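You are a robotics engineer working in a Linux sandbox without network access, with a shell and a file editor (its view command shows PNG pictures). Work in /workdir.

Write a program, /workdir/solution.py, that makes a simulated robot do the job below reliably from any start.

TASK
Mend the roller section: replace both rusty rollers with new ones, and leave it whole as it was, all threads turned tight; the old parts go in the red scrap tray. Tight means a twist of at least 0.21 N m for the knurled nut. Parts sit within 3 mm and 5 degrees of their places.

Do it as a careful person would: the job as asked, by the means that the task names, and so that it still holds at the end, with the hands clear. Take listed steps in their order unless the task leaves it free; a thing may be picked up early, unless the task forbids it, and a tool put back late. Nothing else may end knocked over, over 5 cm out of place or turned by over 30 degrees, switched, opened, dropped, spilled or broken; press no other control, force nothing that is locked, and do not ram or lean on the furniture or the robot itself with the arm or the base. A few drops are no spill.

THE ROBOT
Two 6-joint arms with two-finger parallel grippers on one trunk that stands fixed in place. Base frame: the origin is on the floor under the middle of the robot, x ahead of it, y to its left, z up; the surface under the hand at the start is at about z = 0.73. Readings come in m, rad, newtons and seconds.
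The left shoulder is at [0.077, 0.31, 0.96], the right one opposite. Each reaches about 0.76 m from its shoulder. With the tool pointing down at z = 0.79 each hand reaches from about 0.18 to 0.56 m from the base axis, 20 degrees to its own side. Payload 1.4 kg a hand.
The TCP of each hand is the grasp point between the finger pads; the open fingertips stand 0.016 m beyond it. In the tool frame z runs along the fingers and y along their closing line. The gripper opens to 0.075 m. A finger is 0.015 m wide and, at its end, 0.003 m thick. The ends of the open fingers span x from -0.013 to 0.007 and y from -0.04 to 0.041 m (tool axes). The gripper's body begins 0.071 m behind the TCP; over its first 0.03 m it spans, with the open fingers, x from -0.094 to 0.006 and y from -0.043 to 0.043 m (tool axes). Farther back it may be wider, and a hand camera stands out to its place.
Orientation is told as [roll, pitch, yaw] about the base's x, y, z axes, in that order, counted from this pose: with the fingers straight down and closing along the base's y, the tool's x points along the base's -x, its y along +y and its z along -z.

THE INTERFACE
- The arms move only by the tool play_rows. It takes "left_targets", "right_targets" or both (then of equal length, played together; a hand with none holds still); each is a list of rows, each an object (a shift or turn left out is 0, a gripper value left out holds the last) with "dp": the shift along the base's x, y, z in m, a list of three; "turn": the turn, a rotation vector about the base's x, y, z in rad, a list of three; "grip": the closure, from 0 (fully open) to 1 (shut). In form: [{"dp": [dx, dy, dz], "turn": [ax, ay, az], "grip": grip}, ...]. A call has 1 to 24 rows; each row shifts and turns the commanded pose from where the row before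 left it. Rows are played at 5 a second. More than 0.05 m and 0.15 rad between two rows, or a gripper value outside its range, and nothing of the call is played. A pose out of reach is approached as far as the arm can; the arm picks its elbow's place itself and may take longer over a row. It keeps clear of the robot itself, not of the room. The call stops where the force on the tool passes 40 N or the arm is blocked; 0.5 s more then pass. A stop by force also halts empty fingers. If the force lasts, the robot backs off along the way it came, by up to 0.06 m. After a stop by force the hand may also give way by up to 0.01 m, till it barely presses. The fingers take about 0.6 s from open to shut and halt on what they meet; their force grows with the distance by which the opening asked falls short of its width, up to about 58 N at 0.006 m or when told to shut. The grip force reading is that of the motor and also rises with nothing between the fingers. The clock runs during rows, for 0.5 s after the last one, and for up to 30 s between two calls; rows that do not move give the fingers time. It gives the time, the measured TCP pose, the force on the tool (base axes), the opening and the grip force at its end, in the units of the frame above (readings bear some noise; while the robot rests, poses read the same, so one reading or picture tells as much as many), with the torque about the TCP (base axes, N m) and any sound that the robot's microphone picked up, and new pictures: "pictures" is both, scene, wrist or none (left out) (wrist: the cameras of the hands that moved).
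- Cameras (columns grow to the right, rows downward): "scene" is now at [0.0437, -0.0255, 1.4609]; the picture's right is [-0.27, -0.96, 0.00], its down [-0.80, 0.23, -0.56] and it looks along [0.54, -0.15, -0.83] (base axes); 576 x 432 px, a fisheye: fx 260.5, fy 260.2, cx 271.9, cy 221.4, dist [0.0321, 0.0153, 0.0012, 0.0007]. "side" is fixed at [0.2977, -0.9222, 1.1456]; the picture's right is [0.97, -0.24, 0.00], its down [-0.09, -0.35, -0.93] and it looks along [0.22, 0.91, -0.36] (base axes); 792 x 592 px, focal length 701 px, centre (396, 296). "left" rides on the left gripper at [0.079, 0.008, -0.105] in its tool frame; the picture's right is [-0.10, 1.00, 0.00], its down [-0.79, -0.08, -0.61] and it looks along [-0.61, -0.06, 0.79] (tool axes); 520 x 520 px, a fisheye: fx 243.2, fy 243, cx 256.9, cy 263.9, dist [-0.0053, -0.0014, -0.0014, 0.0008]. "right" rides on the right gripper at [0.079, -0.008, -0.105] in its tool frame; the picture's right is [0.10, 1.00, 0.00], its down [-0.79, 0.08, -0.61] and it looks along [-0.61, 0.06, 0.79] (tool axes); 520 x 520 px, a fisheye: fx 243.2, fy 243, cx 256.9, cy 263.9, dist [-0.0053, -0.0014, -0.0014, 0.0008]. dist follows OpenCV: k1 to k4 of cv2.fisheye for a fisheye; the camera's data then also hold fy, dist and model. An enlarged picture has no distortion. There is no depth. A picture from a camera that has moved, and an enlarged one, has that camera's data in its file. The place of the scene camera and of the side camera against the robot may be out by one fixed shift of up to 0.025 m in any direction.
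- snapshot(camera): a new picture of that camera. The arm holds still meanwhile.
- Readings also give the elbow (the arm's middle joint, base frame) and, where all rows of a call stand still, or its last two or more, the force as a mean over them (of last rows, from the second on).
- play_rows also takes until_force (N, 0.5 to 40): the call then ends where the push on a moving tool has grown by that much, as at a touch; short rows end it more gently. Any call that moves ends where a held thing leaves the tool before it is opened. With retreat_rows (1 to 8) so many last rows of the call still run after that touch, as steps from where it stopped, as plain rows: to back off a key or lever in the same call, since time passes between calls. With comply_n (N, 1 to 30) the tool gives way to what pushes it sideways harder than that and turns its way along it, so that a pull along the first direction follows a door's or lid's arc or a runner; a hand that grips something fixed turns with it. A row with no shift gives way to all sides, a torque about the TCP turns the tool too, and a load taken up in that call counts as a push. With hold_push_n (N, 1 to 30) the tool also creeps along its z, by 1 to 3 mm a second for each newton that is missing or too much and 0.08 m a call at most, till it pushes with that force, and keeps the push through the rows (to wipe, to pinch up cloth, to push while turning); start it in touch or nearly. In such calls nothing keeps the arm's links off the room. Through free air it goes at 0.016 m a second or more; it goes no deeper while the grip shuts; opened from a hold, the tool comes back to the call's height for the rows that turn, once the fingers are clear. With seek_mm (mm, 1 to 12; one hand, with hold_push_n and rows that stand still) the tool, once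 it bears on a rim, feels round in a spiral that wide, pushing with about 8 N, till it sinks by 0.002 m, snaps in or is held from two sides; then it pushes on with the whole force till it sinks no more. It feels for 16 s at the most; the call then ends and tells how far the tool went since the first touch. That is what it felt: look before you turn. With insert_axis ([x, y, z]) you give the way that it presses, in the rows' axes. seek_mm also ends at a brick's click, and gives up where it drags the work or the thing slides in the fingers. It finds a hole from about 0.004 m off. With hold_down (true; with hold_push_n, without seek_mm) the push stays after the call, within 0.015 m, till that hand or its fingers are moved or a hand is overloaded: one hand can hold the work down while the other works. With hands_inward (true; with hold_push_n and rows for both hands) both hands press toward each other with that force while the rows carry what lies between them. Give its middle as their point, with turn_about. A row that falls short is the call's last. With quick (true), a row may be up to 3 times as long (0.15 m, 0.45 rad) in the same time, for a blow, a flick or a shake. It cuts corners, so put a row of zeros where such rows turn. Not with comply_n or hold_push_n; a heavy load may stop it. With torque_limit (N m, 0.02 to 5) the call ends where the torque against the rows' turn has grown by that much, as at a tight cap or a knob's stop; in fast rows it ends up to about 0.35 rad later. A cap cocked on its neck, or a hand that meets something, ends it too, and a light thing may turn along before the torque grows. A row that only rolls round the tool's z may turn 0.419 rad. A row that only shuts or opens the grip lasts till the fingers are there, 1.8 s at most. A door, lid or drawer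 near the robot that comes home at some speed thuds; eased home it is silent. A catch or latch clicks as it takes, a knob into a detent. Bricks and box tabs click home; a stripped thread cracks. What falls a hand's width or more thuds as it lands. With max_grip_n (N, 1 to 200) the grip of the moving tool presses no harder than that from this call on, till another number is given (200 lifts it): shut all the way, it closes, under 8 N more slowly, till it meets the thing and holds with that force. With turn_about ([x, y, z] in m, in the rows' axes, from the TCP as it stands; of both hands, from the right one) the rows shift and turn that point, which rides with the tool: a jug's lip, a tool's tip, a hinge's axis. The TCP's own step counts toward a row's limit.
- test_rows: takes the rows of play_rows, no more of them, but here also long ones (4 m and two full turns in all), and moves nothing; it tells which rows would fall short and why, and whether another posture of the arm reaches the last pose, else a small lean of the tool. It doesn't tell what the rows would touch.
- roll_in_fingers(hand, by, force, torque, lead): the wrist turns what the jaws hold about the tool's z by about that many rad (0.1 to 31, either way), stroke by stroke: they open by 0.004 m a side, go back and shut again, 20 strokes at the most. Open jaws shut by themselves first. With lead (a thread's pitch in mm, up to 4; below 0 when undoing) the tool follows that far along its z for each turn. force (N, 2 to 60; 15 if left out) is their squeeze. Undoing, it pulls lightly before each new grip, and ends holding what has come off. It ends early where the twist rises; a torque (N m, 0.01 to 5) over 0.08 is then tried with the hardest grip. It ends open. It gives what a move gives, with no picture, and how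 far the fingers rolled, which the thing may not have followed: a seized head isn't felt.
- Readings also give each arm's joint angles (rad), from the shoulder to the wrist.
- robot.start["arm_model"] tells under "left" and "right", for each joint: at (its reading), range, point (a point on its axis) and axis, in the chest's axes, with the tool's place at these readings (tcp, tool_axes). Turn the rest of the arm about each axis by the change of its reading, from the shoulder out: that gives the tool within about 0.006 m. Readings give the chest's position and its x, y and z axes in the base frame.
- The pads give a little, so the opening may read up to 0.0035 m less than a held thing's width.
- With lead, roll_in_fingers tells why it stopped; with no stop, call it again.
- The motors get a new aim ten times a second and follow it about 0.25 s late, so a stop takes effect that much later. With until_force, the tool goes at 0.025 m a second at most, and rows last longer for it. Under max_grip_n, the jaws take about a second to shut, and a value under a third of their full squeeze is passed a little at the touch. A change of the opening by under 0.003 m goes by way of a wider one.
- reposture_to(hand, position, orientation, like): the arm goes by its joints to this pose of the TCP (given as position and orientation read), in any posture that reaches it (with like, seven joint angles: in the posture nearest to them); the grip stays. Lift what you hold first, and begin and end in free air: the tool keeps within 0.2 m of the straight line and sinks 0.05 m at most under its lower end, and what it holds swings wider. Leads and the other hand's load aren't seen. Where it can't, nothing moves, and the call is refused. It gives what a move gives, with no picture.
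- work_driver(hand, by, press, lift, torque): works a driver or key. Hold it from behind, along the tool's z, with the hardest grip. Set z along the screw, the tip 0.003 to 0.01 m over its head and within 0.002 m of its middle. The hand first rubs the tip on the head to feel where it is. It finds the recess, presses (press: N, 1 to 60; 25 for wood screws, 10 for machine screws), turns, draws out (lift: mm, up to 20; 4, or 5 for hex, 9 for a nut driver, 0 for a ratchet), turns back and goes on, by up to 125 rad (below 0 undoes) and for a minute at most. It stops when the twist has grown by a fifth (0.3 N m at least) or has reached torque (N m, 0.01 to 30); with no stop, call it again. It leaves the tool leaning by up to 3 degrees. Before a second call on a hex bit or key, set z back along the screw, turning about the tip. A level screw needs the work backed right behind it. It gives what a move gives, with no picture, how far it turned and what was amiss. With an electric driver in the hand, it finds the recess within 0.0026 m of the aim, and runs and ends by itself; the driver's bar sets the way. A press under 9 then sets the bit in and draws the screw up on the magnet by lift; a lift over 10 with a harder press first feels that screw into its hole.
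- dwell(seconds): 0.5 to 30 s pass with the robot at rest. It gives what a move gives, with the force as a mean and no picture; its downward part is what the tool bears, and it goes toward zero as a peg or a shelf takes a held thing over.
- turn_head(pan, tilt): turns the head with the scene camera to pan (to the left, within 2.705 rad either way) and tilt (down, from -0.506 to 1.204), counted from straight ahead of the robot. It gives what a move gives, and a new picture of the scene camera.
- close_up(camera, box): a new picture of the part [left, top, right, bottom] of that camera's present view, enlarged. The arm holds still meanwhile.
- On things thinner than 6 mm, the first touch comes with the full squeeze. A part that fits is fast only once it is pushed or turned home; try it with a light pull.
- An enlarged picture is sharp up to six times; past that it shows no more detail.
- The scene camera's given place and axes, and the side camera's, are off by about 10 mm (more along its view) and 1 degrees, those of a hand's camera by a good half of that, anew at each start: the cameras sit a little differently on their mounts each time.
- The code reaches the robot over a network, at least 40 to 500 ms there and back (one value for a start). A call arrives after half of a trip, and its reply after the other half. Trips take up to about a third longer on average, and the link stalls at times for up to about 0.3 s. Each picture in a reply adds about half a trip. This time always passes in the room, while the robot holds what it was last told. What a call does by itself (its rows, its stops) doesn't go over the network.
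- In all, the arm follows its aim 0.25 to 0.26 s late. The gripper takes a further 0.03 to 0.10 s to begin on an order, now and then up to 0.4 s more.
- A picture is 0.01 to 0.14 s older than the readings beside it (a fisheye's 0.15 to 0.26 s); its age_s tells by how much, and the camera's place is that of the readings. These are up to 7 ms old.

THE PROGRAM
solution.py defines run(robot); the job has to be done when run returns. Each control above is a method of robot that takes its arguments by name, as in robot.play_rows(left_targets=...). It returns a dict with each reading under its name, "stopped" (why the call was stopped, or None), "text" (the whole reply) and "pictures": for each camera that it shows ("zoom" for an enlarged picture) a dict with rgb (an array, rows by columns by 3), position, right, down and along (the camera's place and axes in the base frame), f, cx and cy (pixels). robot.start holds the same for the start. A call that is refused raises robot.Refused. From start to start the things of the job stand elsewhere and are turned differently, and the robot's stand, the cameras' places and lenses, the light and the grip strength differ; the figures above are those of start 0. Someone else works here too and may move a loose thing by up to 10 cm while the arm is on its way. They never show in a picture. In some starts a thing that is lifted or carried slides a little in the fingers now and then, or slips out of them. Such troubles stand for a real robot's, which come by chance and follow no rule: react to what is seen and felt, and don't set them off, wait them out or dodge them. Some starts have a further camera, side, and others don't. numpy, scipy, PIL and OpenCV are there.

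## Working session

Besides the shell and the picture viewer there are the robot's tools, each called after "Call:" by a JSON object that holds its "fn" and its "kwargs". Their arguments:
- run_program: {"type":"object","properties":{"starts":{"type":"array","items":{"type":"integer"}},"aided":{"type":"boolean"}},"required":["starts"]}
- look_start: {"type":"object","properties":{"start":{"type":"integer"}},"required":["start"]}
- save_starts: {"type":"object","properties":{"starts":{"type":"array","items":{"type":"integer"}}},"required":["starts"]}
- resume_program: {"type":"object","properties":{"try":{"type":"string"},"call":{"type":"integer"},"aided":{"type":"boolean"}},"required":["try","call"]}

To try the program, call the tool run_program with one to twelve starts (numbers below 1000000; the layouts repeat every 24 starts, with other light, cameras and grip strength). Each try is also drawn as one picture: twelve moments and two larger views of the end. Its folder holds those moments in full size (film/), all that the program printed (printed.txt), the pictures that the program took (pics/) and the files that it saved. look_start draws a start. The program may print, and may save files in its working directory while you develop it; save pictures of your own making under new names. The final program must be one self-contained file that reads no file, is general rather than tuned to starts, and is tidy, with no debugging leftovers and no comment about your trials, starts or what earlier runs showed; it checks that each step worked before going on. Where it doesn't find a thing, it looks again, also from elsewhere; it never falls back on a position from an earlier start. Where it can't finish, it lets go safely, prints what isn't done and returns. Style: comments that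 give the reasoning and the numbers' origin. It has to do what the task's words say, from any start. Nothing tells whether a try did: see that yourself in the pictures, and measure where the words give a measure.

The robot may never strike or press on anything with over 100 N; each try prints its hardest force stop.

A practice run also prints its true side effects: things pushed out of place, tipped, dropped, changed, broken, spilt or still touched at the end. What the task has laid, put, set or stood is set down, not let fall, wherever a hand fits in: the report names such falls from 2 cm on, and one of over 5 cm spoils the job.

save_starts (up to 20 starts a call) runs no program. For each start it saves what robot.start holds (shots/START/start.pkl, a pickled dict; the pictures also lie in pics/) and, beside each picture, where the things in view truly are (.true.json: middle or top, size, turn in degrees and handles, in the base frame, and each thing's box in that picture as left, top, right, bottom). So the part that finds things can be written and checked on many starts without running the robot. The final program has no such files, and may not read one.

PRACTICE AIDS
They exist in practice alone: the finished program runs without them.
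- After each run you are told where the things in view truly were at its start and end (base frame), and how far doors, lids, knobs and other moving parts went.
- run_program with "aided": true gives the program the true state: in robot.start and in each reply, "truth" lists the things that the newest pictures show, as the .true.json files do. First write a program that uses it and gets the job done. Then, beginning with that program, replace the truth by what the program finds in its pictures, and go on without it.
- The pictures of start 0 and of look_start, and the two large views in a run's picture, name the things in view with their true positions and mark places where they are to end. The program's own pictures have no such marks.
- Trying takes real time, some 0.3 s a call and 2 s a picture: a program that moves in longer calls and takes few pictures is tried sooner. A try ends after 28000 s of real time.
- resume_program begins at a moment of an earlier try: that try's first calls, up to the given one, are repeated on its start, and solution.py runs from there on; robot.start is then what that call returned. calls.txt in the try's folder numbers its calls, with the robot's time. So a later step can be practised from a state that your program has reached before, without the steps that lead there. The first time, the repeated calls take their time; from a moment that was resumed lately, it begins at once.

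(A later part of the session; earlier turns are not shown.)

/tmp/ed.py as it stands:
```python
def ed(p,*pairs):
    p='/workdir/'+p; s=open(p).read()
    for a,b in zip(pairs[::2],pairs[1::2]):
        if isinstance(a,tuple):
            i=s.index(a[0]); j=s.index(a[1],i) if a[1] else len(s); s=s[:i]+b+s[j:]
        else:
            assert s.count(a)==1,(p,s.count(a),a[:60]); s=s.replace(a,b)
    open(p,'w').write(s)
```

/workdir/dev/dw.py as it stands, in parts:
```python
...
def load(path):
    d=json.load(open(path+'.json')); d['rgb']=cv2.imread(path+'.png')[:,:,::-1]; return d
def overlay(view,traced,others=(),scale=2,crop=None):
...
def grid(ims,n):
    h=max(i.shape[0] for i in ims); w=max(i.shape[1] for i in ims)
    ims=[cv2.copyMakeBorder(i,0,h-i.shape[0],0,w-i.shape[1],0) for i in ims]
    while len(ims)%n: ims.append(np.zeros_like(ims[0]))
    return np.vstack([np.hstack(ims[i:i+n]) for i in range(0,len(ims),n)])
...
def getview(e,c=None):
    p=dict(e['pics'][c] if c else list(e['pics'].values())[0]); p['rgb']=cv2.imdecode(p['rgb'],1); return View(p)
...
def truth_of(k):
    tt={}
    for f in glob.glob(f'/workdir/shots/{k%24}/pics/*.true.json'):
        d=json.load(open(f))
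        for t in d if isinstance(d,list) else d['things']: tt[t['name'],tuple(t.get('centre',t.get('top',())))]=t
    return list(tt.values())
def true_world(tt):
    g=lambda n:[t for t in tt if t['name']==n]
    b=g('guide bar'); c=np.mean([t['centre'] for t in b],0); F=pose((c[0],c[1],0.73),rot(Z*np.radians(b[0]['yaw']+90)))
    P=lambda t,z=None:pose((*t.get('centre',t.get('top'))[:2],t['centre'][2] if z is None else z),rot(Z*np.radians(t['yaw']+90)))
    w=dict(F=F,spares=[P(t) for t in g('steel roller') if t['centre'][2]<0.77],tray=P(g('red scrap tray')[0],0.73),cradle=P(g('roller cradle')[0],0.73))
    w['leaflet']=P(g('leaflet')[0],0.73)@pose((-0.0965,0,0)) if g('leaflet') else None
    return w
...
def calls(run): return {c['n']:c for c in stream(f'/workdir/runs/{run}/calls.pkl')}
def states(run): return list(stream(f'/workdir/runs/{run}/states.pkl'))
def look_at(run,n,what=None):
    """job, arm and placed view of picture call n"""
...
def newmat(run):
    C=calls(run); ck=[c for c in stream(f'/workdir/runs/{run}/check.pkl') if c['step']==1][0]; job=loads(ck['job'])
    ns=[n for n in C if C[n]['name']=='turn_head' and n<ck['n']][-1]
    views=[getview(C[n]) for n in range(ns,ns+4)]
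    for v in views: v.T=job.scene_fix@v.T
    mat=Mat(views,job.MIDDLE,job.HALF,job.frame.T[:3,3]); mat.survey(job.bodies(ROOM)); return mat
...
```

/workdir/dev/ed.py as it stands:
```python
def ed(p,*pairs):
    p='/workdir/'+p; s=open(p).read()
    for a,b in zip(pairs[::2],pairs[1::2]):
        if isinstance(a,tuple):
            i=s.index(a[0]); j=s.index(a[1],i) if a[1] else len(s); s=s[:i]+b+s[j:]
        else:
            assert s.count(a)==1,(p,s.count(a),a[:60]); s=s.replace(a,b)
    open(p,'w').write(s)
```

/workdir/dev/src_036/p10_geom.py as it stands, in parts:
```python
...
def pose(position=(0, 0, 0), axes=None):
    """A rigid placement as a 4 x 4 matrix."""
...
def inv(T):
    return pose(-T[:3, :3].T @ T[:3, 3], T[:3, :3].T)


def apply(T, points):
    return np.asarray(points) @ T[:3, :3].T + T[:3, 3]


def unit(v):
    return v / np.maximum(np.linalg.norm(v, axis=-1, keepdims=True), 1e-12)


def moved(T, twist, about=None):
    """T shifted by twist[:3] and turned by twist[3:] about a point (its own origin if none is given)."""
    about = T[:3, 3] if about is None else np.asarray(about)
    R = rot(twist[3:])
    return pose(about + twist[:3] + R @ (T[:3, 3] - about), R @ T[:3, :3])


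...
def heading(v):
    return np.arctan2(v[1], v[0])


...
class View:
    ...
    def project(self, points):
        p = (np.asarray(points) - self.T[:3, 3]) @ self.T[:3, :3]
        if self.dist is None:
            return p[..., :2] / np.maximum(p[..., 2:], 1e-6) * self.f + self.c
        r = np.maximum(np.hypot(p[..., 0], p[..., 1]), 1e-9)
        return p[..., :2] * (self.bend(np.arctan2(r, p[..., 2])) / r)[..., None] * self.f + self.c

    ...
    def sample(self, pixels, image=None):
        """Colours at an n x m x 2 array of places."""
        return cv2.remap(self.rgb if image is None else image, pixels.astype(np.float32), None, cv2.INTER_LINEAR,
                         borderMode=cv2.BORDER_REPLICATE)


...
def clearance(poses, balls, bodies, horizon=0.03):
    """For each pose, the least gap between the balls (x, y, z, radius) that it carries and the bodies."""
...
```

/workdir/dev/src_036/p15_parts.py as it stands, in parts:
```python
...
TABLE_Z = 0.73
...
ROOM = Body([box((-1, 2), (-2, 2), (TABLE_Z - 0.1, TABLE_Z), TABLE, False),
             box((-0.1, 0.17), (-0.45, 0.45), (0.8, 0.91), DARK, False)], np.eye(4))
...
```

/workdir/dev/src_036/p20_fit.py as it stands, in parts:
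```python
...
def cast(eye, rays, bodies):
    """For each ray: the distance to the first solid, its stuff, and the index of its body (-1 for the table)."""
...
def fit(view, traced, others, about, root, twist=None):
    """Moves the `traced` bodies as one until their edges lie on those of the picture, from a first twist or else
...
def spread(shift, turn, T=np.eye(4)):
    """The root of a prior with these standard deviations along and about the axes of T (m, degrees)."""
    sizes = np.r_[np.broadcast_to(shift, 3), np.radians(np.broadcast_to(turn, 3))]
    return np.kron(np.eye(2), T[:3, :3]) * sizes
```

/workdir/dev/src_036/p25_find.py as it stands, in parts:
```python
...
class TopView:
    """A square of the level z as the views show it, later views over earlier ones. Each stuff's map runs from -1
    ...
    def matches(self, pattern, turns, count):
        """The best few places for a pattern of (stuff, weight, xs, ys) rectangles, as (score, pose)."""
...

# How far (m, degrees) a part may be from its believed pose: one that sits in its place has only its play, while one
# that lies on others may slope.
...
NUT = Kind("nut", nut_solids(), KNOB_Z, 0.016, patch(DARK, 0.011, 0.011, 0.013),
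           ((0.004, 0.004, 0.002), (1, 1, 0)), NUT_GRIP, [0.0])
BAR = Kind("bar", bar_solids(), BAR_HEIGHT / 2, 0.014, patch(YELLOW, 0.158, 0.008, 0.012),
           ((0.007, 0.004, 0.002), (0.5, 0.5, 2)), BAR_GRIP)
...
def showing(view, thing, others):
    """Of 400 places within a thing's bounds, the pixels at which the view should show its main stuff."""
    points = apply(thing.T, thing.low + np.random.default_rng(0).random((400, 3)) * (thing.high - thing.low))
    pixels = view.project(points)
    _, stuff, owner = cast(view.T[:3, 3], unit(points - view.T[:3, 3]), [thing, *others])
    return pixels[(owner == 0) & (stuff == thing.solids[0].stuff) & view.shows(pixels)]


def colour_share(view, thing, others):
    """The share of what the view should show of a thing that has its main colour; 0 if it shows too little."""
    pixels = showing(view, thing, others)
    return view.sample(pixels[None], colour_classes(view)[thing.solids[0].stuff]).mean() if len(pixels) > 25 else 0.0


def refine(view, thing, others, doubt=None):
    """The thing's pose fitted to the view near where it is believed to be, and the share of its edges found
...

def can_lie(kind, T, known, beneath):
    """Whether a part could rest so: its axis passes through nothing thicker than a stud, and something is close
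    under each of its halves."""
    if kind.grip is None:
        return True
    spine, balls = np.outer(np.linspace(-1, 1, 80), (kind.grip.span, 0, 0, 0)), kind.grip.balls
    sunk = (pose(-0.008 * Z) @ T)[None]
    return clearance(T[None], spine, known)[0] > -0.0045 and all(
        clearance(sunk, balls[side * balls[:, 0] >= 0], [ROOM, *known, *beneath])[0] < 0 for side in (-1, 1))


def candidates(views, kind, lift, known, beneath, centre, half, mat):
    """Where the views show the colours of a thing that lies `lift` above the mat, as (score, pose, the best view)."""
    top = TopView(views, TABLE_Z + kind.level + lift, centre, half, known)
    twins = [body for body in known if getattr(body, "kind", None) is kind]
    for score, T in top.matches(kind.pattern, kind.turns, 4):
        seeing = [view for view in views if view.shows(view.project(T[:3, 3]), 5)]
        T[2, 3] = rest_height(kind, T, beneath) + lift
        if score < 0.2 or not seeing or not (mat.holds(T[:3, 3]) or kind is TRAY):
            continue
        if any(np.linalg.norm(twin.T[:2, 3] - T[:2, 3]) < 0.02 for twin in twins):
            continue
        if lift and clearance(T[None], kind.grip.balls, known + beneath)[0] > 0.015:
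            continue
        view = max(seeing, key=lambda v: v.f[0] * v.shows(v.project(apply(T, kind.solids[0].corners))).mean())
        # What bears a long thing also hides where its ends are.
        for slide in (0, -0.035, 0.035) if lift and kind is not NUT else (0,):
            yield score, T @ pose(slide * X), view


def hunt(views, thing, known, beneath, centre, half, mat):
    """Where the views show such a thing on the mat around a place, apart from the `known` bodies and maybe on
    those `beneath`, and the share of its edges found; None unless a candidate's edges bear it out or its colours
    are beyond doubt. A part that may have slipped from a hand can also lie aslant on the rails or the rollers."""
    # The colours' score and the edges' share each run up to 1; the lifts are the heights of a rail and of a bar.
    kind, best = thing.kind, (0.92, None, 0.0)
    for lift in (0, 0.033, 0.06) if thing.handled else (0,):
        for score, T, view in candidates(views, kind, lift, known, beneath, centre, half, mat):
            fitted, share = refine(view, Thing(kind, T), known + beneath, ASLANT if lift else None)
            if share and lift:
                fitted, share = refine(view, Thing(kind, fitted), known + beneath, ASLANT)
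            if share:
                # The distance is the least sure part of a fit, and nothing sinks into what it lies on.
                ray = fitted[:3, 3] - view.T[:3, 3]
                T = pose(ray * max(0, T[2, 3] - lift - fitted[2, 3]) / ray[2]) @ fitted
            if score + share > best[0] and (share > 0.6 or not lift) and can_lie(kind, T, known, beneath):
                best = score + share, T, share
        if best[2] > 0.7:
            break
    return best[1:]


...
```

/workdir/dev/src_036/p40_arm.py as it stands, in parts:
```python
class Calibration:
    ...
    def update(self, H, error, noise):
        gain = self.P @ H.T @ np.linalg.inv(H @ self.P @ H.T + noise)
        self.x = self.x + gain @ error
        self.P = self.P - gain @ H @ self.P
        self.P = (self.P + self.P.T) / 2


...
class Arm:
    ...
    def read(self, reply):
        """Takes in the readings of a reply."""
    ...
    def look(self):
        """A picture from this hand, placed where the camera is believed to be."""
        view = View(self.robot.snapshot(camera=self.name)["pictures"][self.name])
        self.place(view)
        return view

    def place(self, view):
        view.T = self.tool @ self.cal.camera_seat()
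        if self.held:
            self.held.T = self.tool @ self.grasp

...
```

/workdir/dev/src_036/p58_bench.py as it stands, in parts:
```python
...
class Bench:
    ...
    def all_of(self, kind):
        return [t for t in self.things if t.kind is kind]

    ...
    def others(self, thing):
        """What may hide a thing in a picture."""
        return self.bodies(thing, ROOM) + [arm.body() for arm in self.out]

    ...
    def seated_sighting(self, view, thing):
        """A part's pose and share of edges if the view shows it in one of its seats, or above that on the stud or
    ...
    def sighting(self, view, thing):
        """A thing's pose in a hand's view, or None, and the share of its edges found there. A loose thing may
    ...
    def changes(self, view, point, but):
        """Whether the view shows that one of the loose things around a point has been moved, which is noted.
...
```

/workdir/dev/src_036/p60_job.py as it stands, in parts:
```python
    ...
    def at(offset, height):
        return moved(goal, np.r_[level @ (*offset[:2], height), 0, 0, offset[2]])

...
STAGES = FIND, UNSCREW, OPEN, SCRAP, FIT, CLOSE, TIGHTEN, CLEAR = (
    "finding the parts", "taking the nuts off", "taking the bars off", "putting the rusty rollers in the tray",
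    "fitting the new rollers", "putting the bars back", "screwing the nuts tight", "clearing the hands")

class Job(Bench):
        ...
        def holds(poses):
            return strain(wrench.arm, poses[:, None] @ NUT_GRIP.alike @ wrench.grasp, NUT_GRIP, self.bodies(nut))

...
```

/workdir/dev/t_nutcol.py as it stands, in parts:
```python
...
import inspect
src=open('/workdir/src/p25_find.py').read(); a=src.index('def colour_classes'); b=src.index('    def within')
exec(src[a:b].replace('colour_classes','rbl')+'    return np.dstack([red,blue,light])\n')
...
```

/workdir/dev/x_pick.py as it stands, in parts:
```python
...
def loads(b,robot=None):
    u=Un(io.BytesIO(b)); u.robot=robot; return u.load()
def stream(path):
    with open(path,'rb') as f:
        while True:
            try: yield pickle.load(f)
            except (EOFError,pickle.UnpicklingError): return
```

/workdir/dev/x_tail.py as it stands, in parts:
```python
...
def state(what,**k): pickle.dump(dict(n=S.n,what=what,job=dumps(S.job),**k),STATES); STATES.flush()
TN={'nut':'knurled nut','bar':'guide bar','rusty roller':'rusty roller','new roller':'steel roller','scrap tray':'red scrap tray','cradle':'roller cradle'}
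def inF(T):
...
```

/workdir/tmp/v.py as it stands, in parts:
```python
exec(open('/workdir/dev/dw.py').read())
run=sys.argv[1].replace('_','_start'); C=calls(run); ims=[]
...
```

```bash
cd /workdir && cat > dev/t_hunt3.py <<'E'
exec(open('/workdir/dev/dw.py').read())
import re
TN={'nut':'knurled nut','bar':'guide bar','rusty roller':'rusty roller','new roller':'steel roller'}
out={}
for run in sys.argv[2:]:
    C=calls(run); ST=[s for s in states(run) if s['what']=='look']; mat=newmat(run)
    F=[c for c in stream(f'/workdir/runs/{run}/check.pkl')][-1]['F']
    if F is None: continue
    for st in ST:
        n=st['n']+1; job=loads(st['job'])
        L=[t for t in job.things if t.lost and t.handled]
        if not L or n not in C or not C[n]['pics']: continue
        arm=[a for a in job.arms if a.name==st['arm']][0]; v=getview(C[n]); arm.look=lambda: (arm.place(v),v)[1]; job.look(arm)
        job.mat=mat; job.out=[arm]; th=L[0]
        t=time.time(); T,sh=job.seated_sighting(v,th)
        if T is None: T,sh=job.hunt(th,[v],th.T[:3,3],0.35)
        t=time.time()-t
        tr=[apply(inv(F),x['centre']) for x in C[n]['r'].get('truth',[]) if x['name']==TN[th.kind.name] and 'centre' in x]
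        known=[apply(inv(job.frame.T),o.T[:3,3]) for o in job.all_of(th.kind) if o is not th]
        tr=[p for p in tr if all(np.linalg.norm(p-k)>0.02 for k in known)]
        A=None if T is None else inv(job.frame.T)@T
        ref=apply(inv(job.frame.T),th.T[:3,3]) if A is None else A[:3,3]
        p=min(tr,key=lambda p:np.linalg.norm(p-ref)) if tr else None
        out[run,n]=dict(kind=th.kind.name,idx=job.things.index(th),true=p,A=A,sh=sh,t=t)
pickle.dump(out,open(sys.argv[1],'wb'))
E
cat > dev/t_cmp.py <<'E'
import pickle,sys,glob,numpy as np
np.set_printoptions(precision=0,suppress=True)
def L(p):
    d={}
    for f in glob.glob(p+'_*.pkl'): d.update(pickle.load(open(f,'rb')))
    return d
D=[L(p) for p in sys.argv[1:]]
def e(x): return -1 if x['A'] is None else 999 if x['true'] is None else np.linalg.norm(x['A'][:3,3]-x['true'])*1e3
for k in sorted(D[0]):
    xs=[d[k] for d in D if k in d]; es=[e(x) for x in xs]
    if all(0<=a<8 for a in es) or (xs[0]['true'] is None and max(es)<0): continue
    print(k[0][:3],k[0][-3:],k[1],xs[0]['kind'][:5],xs[0]['idx'],None if xs[0]['true'] is None else xs[0]['true']*1e3,*['| e%.0f sh%.2f sl%s'%(a,x['sh'],'-' if x['A'] is None else '%.0f'%np.degrees(np.arcsin(x['A'][2,0]))) for a,x in zip(es,xs)])
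for d in D:
    es=np.array([e(x) for x in d.values()]); print(len(d),'good',((es>=0)&(es<8)).sum(),'so-so',((es>=8)&(es<20)).sum(),'bad',(es>=20).sum(),'none',(es<0).sum(),'t %.1f'%np.mean([x['t'] for x in d.values()]))
E
grep -l SEARCH runs/03*/out.txt | xargs grep -c 'found.*err' | grep -v ':0' ; (python3 dev/t_hunt3.py tmp/old_1.pkl 036_start322 036_start323 036_start324 036_start333 & python3 dev/t_hunt3.py tmp/old_2.pkl 036_start325 036_start326 036_start327 036_start330; wait); python3 dev/t_cmp.py tmp/old
```

```text
runs/030_start120/out.txt:27
runs/030_start122/out.txt:5
runs/030_start130/out.txt:1
runs/030_start172/out.txt:6
runs/030_start196/out.txt:7
runs/030_start220/out.txt:6
runs/031_start121/out.txt:6
runs/031_start122/out.txt:9
runs/031_start130/out.txt:8
runs/031_start172/out.txt:3
runs/031_start196/out.txt:8
runs/031_start220/out.txt:5
runs/032_start240/out.txt:2
runs/032_start244/out.txt:5
runs/032_start249/out.txt:1
runs/032_start252/out.txt:1
runs/032_start256/out.txt:1
runs/034_start250/out.txt:1
runs/034_start300/out.txt:1
runs/036_start322/out.txt:7
runs/036_start323/out.txt:13
runs/036_start324/out.txt:5
runs/036_start325/out.txt:9
runs/036_start326/out.txt:14
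runs/036_start327/out.txt:2
runs/036_start330/out.txt:8
runs/036_start333/out.txt:2
036 322 222 rusty 3 [ 19. -34.  46.] | e-1 sh0.00 sl-
036 322 404 nut 7 [118. 101.  10.] | e-1 sh0.00 sl-
036 322 406 nut 7 [118. 101.  10.] | e159 sh0.35 sl-0
036 322 422 nut 7 [118. 101.  10.] | e155 sh0.67 sl-0
036 322 442 nut 7 [118. 101.  10.] | e-1 sh0.00 sl-
036 322 444 nut 7 [118. 101.  10.] | e-1 sh0.00 sl-
036 322 446 nut 7 [118. 101.  10.] | e154 sh0.70 sl1
036 322 451 nut 7 [118. 101.  10.] | e-1 sh0.00 sl-
036 322 453 nut 7 [118. 101.  10.] | e-1 sh0.00 sl-
036 322 455 nut 7 [118. 101.  10.] | e-1 sh0.00 sl-
036 322 464 nut 7 [118. 101.  10.] | e-1 sh0.00 sl-
036 322 466 nut 7 [118. 101.  10.] | e-1 sh0.00 sl-
036 322 468 nut 7 [118. 101.  10.] | e-1 sh0.00 sl-
036 322 470 nut 7 [118. 101.  10.] | e-1 sh0.00 sl-
036 322 473 nut 7 [118. 101.  10.] | e-1 sh0.00 sl-
036 322 475 nut 7 [118. 101.  10.] | e-1 sh0.00 sl-
036 322 478 nut 7 [118. 101.  10.] | e-1 sh0.00 sl-
036 322 480 nut 7 [118. 101.  10.] | e-1 sh0.00 sl-
036 323 326 new r 11 [-18. -61.  47.] | e-1 sh0.00 sl-
036 323 328 new r 11 [-18. -61.  47.] | e-1 sh0.00 sl-
036 323 330 new r 11 [-18. -61.  47.] | e-1 sh0.00 sl-
036 323 338 new r 11 [-18. -61.  47.] | e-1 sh0.00 sl-
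036 323 340 new r 11 [-18. -61.  47.] | e-1 sh0.00 sl-
036 323 342 new r 11 [-18. -61.  47.] | e27 sh0.70 sl2
036 324 228 rusty 3 [ 19. -28.  46.] | e-1 sh0.00 sl-
036 324 230 rusty 3 [ 19. -28.  46.] | e-1 sh0.00 sl-
036 324 232 rusty 3 [ 19. -28.  46.] | e-1 sh0.00 sl-
036 324 234 rusty 3 [ 19. -28.  46.] | e-1 sh0.00 sl-
036 324 282 new r 10 [-17. -65.  47.] | e-1 sh0.00 sl-
036 324 330 new r 11 [-46. 357.  40.] | e8 sh0.56 sl2
036 324 369 bar 5 [22.  9. 73.] | e10 sh0.73 sl3
036 325 254 new r 11 [-56. -15.  58.] | e52 sh0.43 sl-2
036 325 290 new r 11 [-49. -19.  56.] | e48 sh0.63 sl2
036 325 298 new r 11 [-49. -19.  56.] | e43 sh0.53 sl1
036 325 306 new r 11 [-49. -19.  56.] | e45 sh0.46 sl0
036 325 314 new r 11 [-50. -18.  56.] | e46 sh0.61 sl1
036 325 322 new r 11 [-44. -17.  56.] | e-1 sh0.00 sl-
036 325 324 new r 11 [-44. -17.  56.] | e-1 sh0.00 sl-
036 325 326 new r 11 [-44. -17.  56.] | e49 sh0.59 sl1
036 325 334 new r 11 [-44. -17.  56.] | e-1 sh0.00 sl-
036 325 336 new r 11 [-44. -17.  56.] | e49 sh0.69 sl0
036 326 171 bar 5 [77. -1. 72.] | e124 sh0.71 sl0
036 326 189 rusty 1 [ -4. -69.  63.] | e-1 sh0.00 sl-
036 326 461 nut 7 [117. -99.  10.] | e-1 sh0.00 sl-
036 326 475 nut 7 [117. -99.  10.] | e-1 sh0.00 sl-
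036 326 477 nut 7 [117. -99.  10.] | e-1 sh0.00 sl-
036 326 485 nut 7 [117. -99.  10.] | e-1 sh0.00 sl-
036 326 499 nut 7 [117. -99.  10.] | e-1 sh0.00 sl-
036 326 501 nut 7 [117. -99.  10.] | e-1 sh0.00 sl-
036 326 509 nut 7 [117. -99.  10.] | e-1 sh0.00 sl-
036 326 523 nut 7 [117. -99.  10.] | e-1 sh0.00 sl-
036 326 525 nut 7 [117. -99.  10.] | e-1 sh0.00 sl-
036 330 442 nut 7 [ -14. -232.   13.] | e-1 sh0.00 sl-
036 333 198 rusty 1 [ -30. -391.   24.] | e9 sh0.48 sl1
036 333 200 rusty 1 [ -30. -391.   24.] | e-1 sh0.00 sl-
036 333 202 rusty 1 [ -30. -391.   24.] | e26 sh0.00 sl-0
103 good 47 so-so 3 bad 13 none 40 t 2.8
```

```bash
cd /workdir && python3 - <<'E'
exec(open('/workdir/dev/ed.py').read())
ed('src/p25_find.py',
('        # What bears a long thing also hides where its ends are.\n','\n\ndef hunt('),
'''        yield score, T, view
        if lift and kind is not NUT:
            # What bears a long thing also hides where its ends are. It may as well slope down to the mat, and then
            # looks much the same if it does so in the plane of the sight.
            normal = unit(np.cross(T[:3, 0], view.T[:3, 3] - T[:3, 3]))
            slope = min(0.7, 0.8 * lift / kind.grip.span / np.linalg.norm(normal[:2]))
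            for side in (-1, 1):
                yield score, T @ pose(0.035 * side * X), view
                yield score, moved(T, np.r_[0, 0, 0, side * slope * normal]), view
''',
('def can_lie(','\n\ndef candidates('),
'''def can_lie(kind, T, known, beneath):
    """Whether a part could rest so: it is sunk into nothing by more than a fit errs, though a stud may pass through
    a bar, and something is close under each of its halves."""
    if kind.grip is None:
        return True
    balls, sunk = kind.grip.balls, (pose(-0.008 * Z) @ T)[None]
    return clearance(T[None], balls, known)[0] > (-0.0145 if kind is BAR else -0.008) and all(
        clearance(sunk, balls[side * balls[:, 0] >= 0], [ROOM, *known, *beneath])[0] < 0 for side in (-1, 1))
''')
E
sed -n '/^def clearance/,/^$/p;/^def moved/,/^$/p' src/p10_geom.py
(python3 dev/t_hunt3.py tmp/new_1.pkl 036_start322 036_start323 036_start324 036_start333 & python3 dev/t_hunt3.py tmp/new_2.pkl 036_start325 036_start326 036_start327 036_start330; wait); python3 dev/t_cmp.py tmp/old tmp/new | grep -v 'nut 7.*| e-1 sh0.00 sl- | e-1'
```

```text
def moved(T, twist, about=None):
    """T shifted by twist[:3] and turned by twist[3:] about a point (its own origin if none is given)."""
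    about = T[:3, 3] if about is None else np.asarray(about)
    R = rot(twist[3:])
    return pose(about + twist[:3] + R @ (T[:3, 3] - about), R @ T[:3, :3])

def clearance(poses, balls, bodies, horizon=0.03):
    """For each pose, the least gap between the balls (x, y, z, radius) that it carries and the bodies."""
    points = (np.einsum("nij,bj->nbi", poses[:, :3, :3], balls[:, :3]) + poses[:, None, :3, 3]).reshape(-1, 3)
    radii = np.tile(balls[:, 3], len(poses))
    gaps = np.full(len(points), horizon)
    for body in bodies:
        local = apply(inv(body.T), points)
        near = np.flatnonzero(np.maximum(body.low - local, local - body.high).max(1) < radii + horizon)
        for solid in body.solids if len(near) else ():
            gaps[near] = np.minimum(gaps[near], solid.distance(local[near]) - radii[near])
    return gaps.reshape(len(poses), len(balls)).min(1)
036 322 222 rusty 3 [ 19. -34.  46.] | e-1 sh0.00 sl- | e19 sh0.80 sl13
036 322 406 nut 7 [118. 101.  10.] | e159 sh0.35 sl-0 | e159 sh0.35 sl-0
036 322 422 nut 7 [118. 101.  10.] | e155 sh0.67 sl-0 | e155 sh0.67 sl-0
036 322 446 nut 7 [118. 101.  10.] | e154 sh0.70 sl1 | e154 sh0.70 sl1
036 323 326 new r 11 [-18. -61.  47.] | e-1 sh0.00 sl- | e3 sh0.69 sl19
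036 323 328 new r 11 [-18. -61.  47.] | e-1 sh0.00 sl- | e3 sh0.82 sl19
036 323 330 new r 11 [-18. -61.  47.] | e-1 sh0.00 sl- | e5 sh0.88 sl19
036 323 338 new r 11 [-18. -61.  47.] | e-1 sh0.00 sl- | e-1 sh0.00 sl-
036 323 340 new r 11 [-18. -61.  47.] | e-1 sh0.00 sl- | e-1 sh0.00 sl-
036 323 342 new r 11 [-18. -61.  47.] | e27 sh0.70 sl2 | e17 sh0.69 sl9
036 324 228 rusty 3 [ 19. -28.  46.] | e-1 sh0.00 sl- | e-1 sh0.00 sl-
036 324 230 rusty 3 [ 19. -28.  46.] | e-1 sh0.00 sl- | e1 sh0.91 sl20
036 324 232 rusty 3 [ 19. -28.  46.] | e-1 sh0.00 sl- | e2 sh0.86 sl19
036 324 234 rusty 3 [ 19. -28.  46.] | e-1 sh0.00 sl- | e3 sh0.86 sl18
036 324 282 new r 10 [-17. -65.  47.] | e-1 sh0.00 sl- | e2 sh0.94 sl-20
036 324 330 new r 11 [-46. 357.  40.] | e8 sh0.56 sl2 | e8 sh0.56 sl2
036 324 369 bar 5 [22.  9. 73.] | e10 sh0.73 sl3 | e10 sh0.73 sl3
036 325 254 new r 11 [-56. -15.  58.] | e52 sh0.43 sl-2 | e-1 sh0.00 sl-
036 325 290 new r 11 [-49. -19.  56.] | e48 sh0.63 sl2 | e1 sh0.95 sl28
036 325 298 new r 11 [-49. -19.  56.] | e43 sh0.53 sl1 | e1 sh0.98 sl27
036 325 306 new r 11 [-49. -19.  56.] | e45 sh0.46 sl0 | e2 sh0.89 sl25
036 325 314 new r 11 [-50. -18.  56.] | e46 sh0.61 sl1 | e5 sh0.62 sl30
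036 325 322 new r 11 [-44. -17.  56.] | e-1 sh0.00 sl- | e2 sh0.93 sl27
036 325 324 new r 11 [-44. -17.  56.] | e-1 sh0.00 sl- | e3 sh0.82 sl27
036 325 326 new r 11 [-44. -17.  56.] | e49 sh0.59 sl1 | e1 sh0.92 sl28
036 325 334 new r 11 [-44. -17.  56.] | e-1 sh0.00 sl- | e5 sh0.88 sl26
036 325 336 new r 11 [-44. -17.  56.] | e49 sh0.69 sl0 | e1 sh0.94 sl28
036 326 171 bar 5 [77. -1. 72.] | e124 sh0.71 sl0 | e124 sh0.71 sl0
036 326 189 rusty 1 [ -4. -69.  63.] | e-1 sh0.00 sl- | e-1 sh0.00 sl-
036 330 258 rusty 3 [   5. -208.   20.] | e1 sh0.83 sl-1 | e-1 sh0.00 sl-
036 330 260 rusty 3 [   5. -208.   20.] | e1 sh0.94 sl-0 | e-1 sh0.00 sl-
036 330 272 rusty 3 [   6. -189.   20.] | e2 sh0.90 sl-1 | e-1 sh0.00 sl-
036 330 274 rusty 3 [   6. -189.   20.] | e1 sh0.90 sl-0 | e-1 sh0.00 sl-
036 333 198 rusty 1 [ -30. -391.   24.] | e9 sh0.48 sl1 | e9 sh0.48 sl1
036 333 200 rusty 1 [ -30. -391.   24.] | e-1 sh0.00 sl- | e-1 sh0.00 sl-
036 333 202 rusty 1 [ -30. -391.   24.] | e26 sh0.00 sl-0 | e26 sh0.00 sl-0
103 good 47 so-so 3 bad 13 none 40 t 2.8
103 good 59 so-so 5 bad 5 none 34 t 3.1
```

```bash
cd /workdir && python3 - <<'E'
exec(open('/workdir/dev/ed.py').read())
ed('src/p25_find.py',
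('def can_lie(','\n\ndef candidates('),
'''def can_lie(kind, T, known, beneath):
    """Whether a part could rest so: something is close under each of its halves, and it is sunk into nothing by more
    than a fit errs, though it may have pushed loose things aside and a stud may pass through a bar."""
    if kind.grip is None:
        return True
    balls, sunk = kind.grip.balls, (pose(-0.008 * Z) @ T)[None]
    fixed = [body for body in known if getattr(body, "seated", True)]
    return clearance(T[None], balls, fixed)[0] > (-0.0145 if kind is BAR else -0.008) and all(
        clearance(sunk, balls[side * balls[:, 0] >= 0], [ROOM, *known, *beneath])[0] < 0 for side in (-1, 1))
''')
E
python3 dev/t_hunt2.py 036_start322 7 406 422 446; cp /tmp/m.png /tmp/m1.png; python3 dev/t_hunt2.py 036_start326 5 171; cp /tmp/m.png /tmp/m2.png;  python3 dev/t_hunt2.py 036_start322 3 222; cp /tmp/m.png /tmp/m3.png; python3 dev/t_hunt2.py 036_start324 3 228; python3 -c "
import cv2,numpy as np
a=cv2.imread('/tmp/m1.png'); b=np.hstack([cv2.imread(f)[:,:520] for f in ('/tmp/m2.png','/tmp/m3.png','/tmp/m.png')]); cv2.imwrite('/workdir/tmp/a.png',np.vstack([a,b]))"
```

```text
406 nut hunt [  9.3 216.7  14.3 -44.5  -0. ] 0.35 1.5s seated None 0.00
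422 nut hunt [ 69.6 244.6  44.1 135.5  -0.4] 0.67 1.4s seated None 0.00
446 nut hunt [ 48.9 -18.2  78.7 135.5   0.9] 0.70 1.9s seated None 0.00
171 bar hunt [128.8 -94.7   9.   91.9   0.1] 0.71 1.9s seated None 0.00
222 rusty roller hunt [  6.8 -42.9  57.1   3.   13. ] 0.80 5.0s seated None 0.00
228 rusty roller hunt None 0.00 5.5s seated None 0.00
```

View /workdir/tmp/a.png

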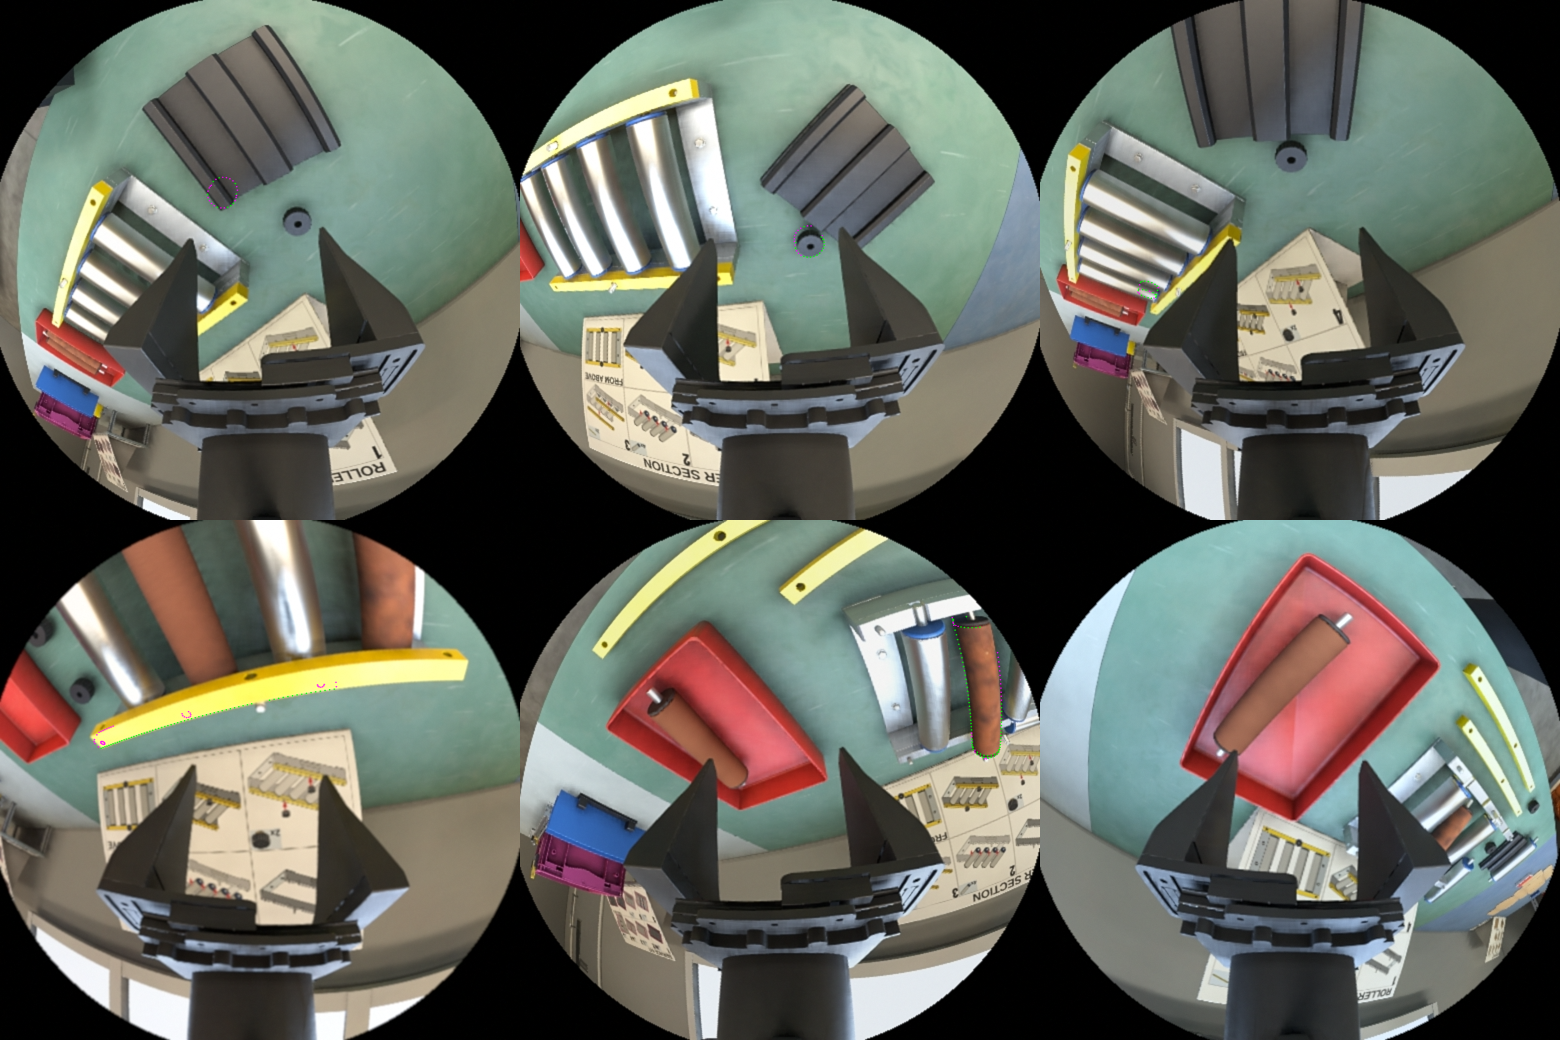

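```bash
cd /workdir && cat > tmp/t1.py <<'E'
exec(open('/workdir/dev/dw.py').read())
run='036_start322'; mat=newmat(run); ims=[]
C=calls(run); F=[c for c in stream(f'/workdir/runs/{run}/check.pkl')][-1]['F']
for n in (406,422,446):
    job,arm,v=look_at(run,n); job.mat=mat; job.out=[arm]; cr=job.things[9]; nut=[t for t in job.things if t.lost][0]
    f=lambda T: None if T is None else (lambda A: np.r_[A[:3,3]*1e3,np.degrees(heading(A[:3,0]))].round(1))(inv(job.frame.T)@T)
    print(n,job.things.index(nut),'believed',f(cr.T),[(x['name'],apply(inv(F),x['centre'])*1e3,round(x['yaw']-np.degrees(heading(F[:3,0])))) for x in C[n]['r']['truth'] if x['name'] in('roller cradle','knurled nut')])
    T,sh=job.sighting(v,cr); print('  sighting',f(T),sh,'changes',job.changes(v,nut.T[:3,3],nut),f(cr.T))
    T,sh=job.hunt(nut,[v],nut.T[:3,3],0.35); print('  nut',f(T),sh)
    ims.append(cv2.resize(overlay(v,[cr],job.others(cr)),(520,520)))
cv2.imwrite('tmp/a.png',grid(ims,3))
E
python3 tmp/t1.py
```

```text
406 7 believed [-33.8 318.5   0.  -90. ] [('knurled nut', array([ 90.86, 247.84,  10.  ]), 122), ('knurled nut', array([117.73, 100.76,  10.  ]), -25), ('roller cradle', array([-29.34, 286.02,  10.  ]), -104)]
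  sighting [-29.2 287.1   0.  -14.1] 0.6507922600226945 changes True [-29.2 287.1   0.  -14.1]
  nut None 0.0
422 7 believed [ 13.5 299.    0.  -44.2] [('knurled nut', array([ 90.86, 247.84,  10.  ]), 122), ('knurled nut', array([117.73, 100.76,  10.  ]), -25), ('roller cradle', array([ 13.08, 298.75,  10.  ]), -134)]
  sighting [ 11.9 301.2  -2.8 -44.2] 0.6905085657409442 changes False [ 13.5 299.    0.  -44.2]
  nut [ 69.6 244.6  44.1 135.5] 0.6673689170874508
446 7 believed [ 13.5 299.    0.  -44.2] [('knurled nut', array([ 90.86, 247.84,  10.  ]), 122), ('knurled nut', array([117.73, 100.76,  10.  ]), -25), ('roller cradle', array([ 13.08, 298.75,  10.  ]), -134)]
  sighting [ 16.5 297.2  -7.  -44.3] 0.7184211921383331 changes False [ 13.5 299.    0.  -44.2]
  nut [ 48.9 -18.2  78.7 135.5] 0.6960123050946968
```

```bash
cd /workdir && cat > tmp/t1.py <<'E'
exec(open('/workdir/dev/dw.py').read())
run='036_start322'; mat=newmat(run); ims=[]
for n in (406,422,446):
    job,arm,v=look_at(run,n); job.mat=mat; job.out=[arm]; cr=job.things[9]; nut=[t for t in job.things if t.lost][0]
    f=lambda T: None if T is None else (lambda A: np.r_[A[:3,3]*1e3,np.degrees(heading(A[:3,0]))].round(1))(inv(job.frame.T)@T)
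    job.changes(v,nut.T[:3,3],nut)
    T=job.frame.T@pose((0.0909,0.2478,0.014)); o=job.others(nut)
    print(n,'holds',mat.holds(T[:3,3]),'colour',colour_share(v,nut.at(T),o),'refine',[(f(a),b) for a,b in [refine(v,nut.at(T),o)]], fit(v,[nut.at(T)],o,T[:3,3],spread(0.004,0.1))[1])
    top=TopView([v],TABLE_Z+NUT.level,nut.T[:3,3],0.35,o); print([(round(float(s),2),f(T)[:2]) for s,T in top.matches(NUT.pattern,NUT.turns,4)])
    px=showing(v,nut.at(T),o); log=np.log(v.sample(px[None])[0]+8); c=np.c_[log[:,0]-log[:,1],log[:,2]-log[:,1],log.mean(1)]
    m=np.log(v.sample(v.project(apply(job.frame.T,np.array([(0.12,0.3,0),(0.13,0.22,0)])))[None])[0]+8); m=np.c_[m[:,0]-m[:,1],m[:,2]-m[:,1],m.mean(1)].mean(0)
    print(np.percentile(c-m,[10,50,90],axis=0).T)
E
python3 tmp/t1.py; cat dev/t_nutcol.py
```

```text
exec(open('/workdir/dev/dw.py').read())
import inspect
src=open('/workdir/src/p25_find.py').read(); a=src.index('def colour_classes'); b=src.index('    def within')
exec(src[a:b].replace('colour_classes','rbl')+'    return np.dstack([red,blue,light])\n')
out=[]
for run in sys.argv[1:]:
    C=calls(run); ST=states(run); k=0
    for s in ST:
        if s['what']!='located': continue
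        job=loads(s['job']); arm=[a for a in job.arms if a.name==s['arm']][0]; v=getview(C[s['n']]); arm.place(v); im=None
        for nut in job.all_of(NUT):
            if nut.lost or np.linalg.norm(nut.T[:3,3]-v.T[:3,3])>0.33: continue
            pts=apply(nut.T,(np.random.default_rng(0).random((300,3))-0.5)*(0.02,0.02,0.008)); px=v.project(pts)
            _,st,ow=cast(v.T[:3,3],unit(pts-v.T[:3,3]),[nut,*job.others(nut)]); ok=(ow==0)&v.shows(px)
            if ok.sum()<100: continue
            if im is None: im=rbl(v)
            for stuff in (DARK,SHEEN):
                m=ok&(st==stuff)
                if m.sum()>20: out.append((run,s['n'],stuff==SHEEN,nut.seated,np.median(v.sample(px[m][None],im)[0],0),v.sample(px[m][None],colour_classes(v)[DARK]).mean()))
pickle.dump(out,open('/tmp/nutcol%s.pkl'%sys.argv[1][:3],'wb'))Traceback (most recent call last):
  File "/workdir/tmp/t1.py", line 8, in <module>
    print(n,'holds',mat.holds(T[:3,3]),'colour',colour_share(v,nut.at(T),o),'refine',[(f(a),b) for a,b in [refine(v,nut.at(T),o)]], fit(v,[nut.at(T)],o,T[:3,3],spread(0.004,0.1))[1])
                                                                                                           ~~~~~~^^^^^^^^^^^^^^^
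  File "/workdir/src/p25_find.py", line 158, in refine
    root = spread(*doubt, thing.T) if doubt else np.hstack([spread(*thing.kind.doubt, thing.T),
                                                                    ^^^^^^^^^^
AttributeError: 'Body' object has no attribute 'kind'
```

```bash
cd /workdir && sed -i 's/refine(v,nut.at(T),o)/refine(v,Thing(NUT,T),o)/' tmp/t1.py && python3 tmp/t1.py
```

```text
406 holds True colour 0.2356771 refine [(array([ 90.9, 247.8,  14. ,   0. ]), 0.0)] 0.0
[(0.69, array([-250.4,   60. ])), (0.52, array([-247.6,  100.2])), (0.48, array([ 85.1, 251.7])), (0.42, array([142.3, 253.8]))]
[[-0.01  0.06  0.13]
 [-0.07 -0.01  0.11]
 [-1.48 -1.21 -0.74]]
422 holds True colour 0.20583567 refine [(array([ 90.9, 247.8,  14. ,   0. ]), 0.0)] 0.0
[(0.43, array([ 88.9, 246.8])), (0.41, array([-95.8, 146.2])), (0.36, array([194.8, 167.4])), (0.31, array([-97.9,  31.7]))]
[[-0.1  -0.05  0.01]
 [-0.04  0.04  0.14]
 [-1.11 -0.9  -0.26]]
446 holds True colour 0.14873008 refine [(array([ 90.9, 247.8,  14. ,   0. ]), 0.0)] 0.0
[(0.43, array([ 87.1, 246.2])), (0.42, array([ 86.5, 142.5])), (0.41, array([265.1, 227.7])), (0.37, array([197.5, 177.6]))]
[[-0.04  0.    0.08]
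 [-0.12 -0.07  0.04]
 [-1.28 -1.03 -0.45]]
```

```bash
cd /workdir && cat > tmp/t1.py <<'E'
exec(open('/workdir/dev/dw.py').read())
run='036_start322'; mat=newmat(run); ims=[]
for n in (406,422,446):
    job,arm,v=look_at(run,n); job.mat=mat; job.out=[arm]; cr=job.things[9]; nut=[t for t in job.things if t.lost][0]
    f=lambda T: None if T is None else (lambda A: np.r_[A[:3,3]*1e3,np.degrees(heading(A[:3,0]))].round(1))(inv(job.frame.T)@T)
    T=job.frame.T@pose((0.0909,0.2478,0.014)); o=job.others(nut)
    d,s,ow=cast(v.T[:3,3],unit(T[:3,3]-v.T[:3,3])[None],o); print(d,np.linalg.norm(T[:3,3]-v.T[:3,3]),s,ow,f(o[ow[0]].T),[f(b.T) for b in job.fixtures], v.project(T[:3,3]))
E
python3 tmp/t1.py; grep -h leaflet runs/03[3-6]*/out.txt | cut -c1-150; python3 - <<'E'
exec(open('/workdir/dev/dw.py').read())
for k in (10,21,0,4):
    w=true_world(truth_of(k)); A=inv(w['F'])@w['leaflet'] if w['leaflet'] is not None else None
    print(k,None if A is None else (A[:3,3]*1e3,np.degrees(heading(A[:3,0]))))
E
```

```text
[0.27] 0.2757477136513743 [5] [8] [ 91.3 248.2  15.3  74.3] [array([-610.9,   39.6, -730. ,  -44.5]), array([0., 0., 0., 0.]), array([221. , -36.8,   0. ,   6. ])] [295.73 221.02]
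[0.28] 0.2924198597236423 [5] [8] [ 91.3 248.2  15.3  74.3] [array([-610.9,   39.6, -730. ,  -44.5]), array([0., 0., 0., 0.]), array([221. , -36.8,   0. ,   6. ])] [288.8  242.47]
[0.24] 0.24927579885746354 [5] [8] [ 91.3 248.2  15.3  74.3] [array([-610.9,   39.6, -730. ,  -44.5]), array([0., 0., 0., 0.]), array([221. , -36.8,   0. ,   6. ])] [249.22 156.4 ]
[9 18]  frame [448.64 382.05 730.  ] 44.1 leaflet [array([219.5, -38.3,  -0. ,   6. ,  -0. ])]
[9 21]  frame [439.09   5.62 730.  ] -0.6 leaflet [array([148.4, -82.9,   0. ,  -3. ,   0. ])]
[9 20]  frame [463.56 399.77 730.  ] 44.5 leaflet [array([221. , -36.8,   0. ,   6. ,   0. ])]
[9 20]  frame [451.78 -98.97 730.  ] 0.5 leaflet [array([192.7,  19.9,   0. ,   0. ,  -0. ])]
[9 19]  frame [443.61   7.   730.  ] -0.3 leaflet [array([147.9, -82.7,  -0. ,  -3. ,   0. ])]
[9 20]  frame [445.01 -30.18 730.  ] -0.2 leaflet [array([149.8,  64.9,  -0. ,   3. ,  -0. ])]
[9 20]  frame [397.58 -88.89 730.  ] 0.4 leaflet [array([ 206.6, -132.7,    0. ,    0. ,    0. ])]
[9 18]  frame [438.08 -37.12 730.  ] -0.2 leaflet [array([190.3, -87.5,   0. ,   9. ,   0. ])]
[9 21]  frame [494.5  -32.37 730.  ] 0.4 leaflet [array([184.6, -55. ,  -0. ,  -3. ,  -0. ])]
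[9 18]  frame [506.94 253.24 730.  ] 45.0 leaflet [array([240.1,  -7.1,  -0. ,   0. ,  -0. ])]
10 (array([216.22, -31.65,   0.  ]), np.float64(5.999999999999994))
21 None
0 (array([156.44, -91.43,   0.  ]), np.float64(8.0))
4 None
```

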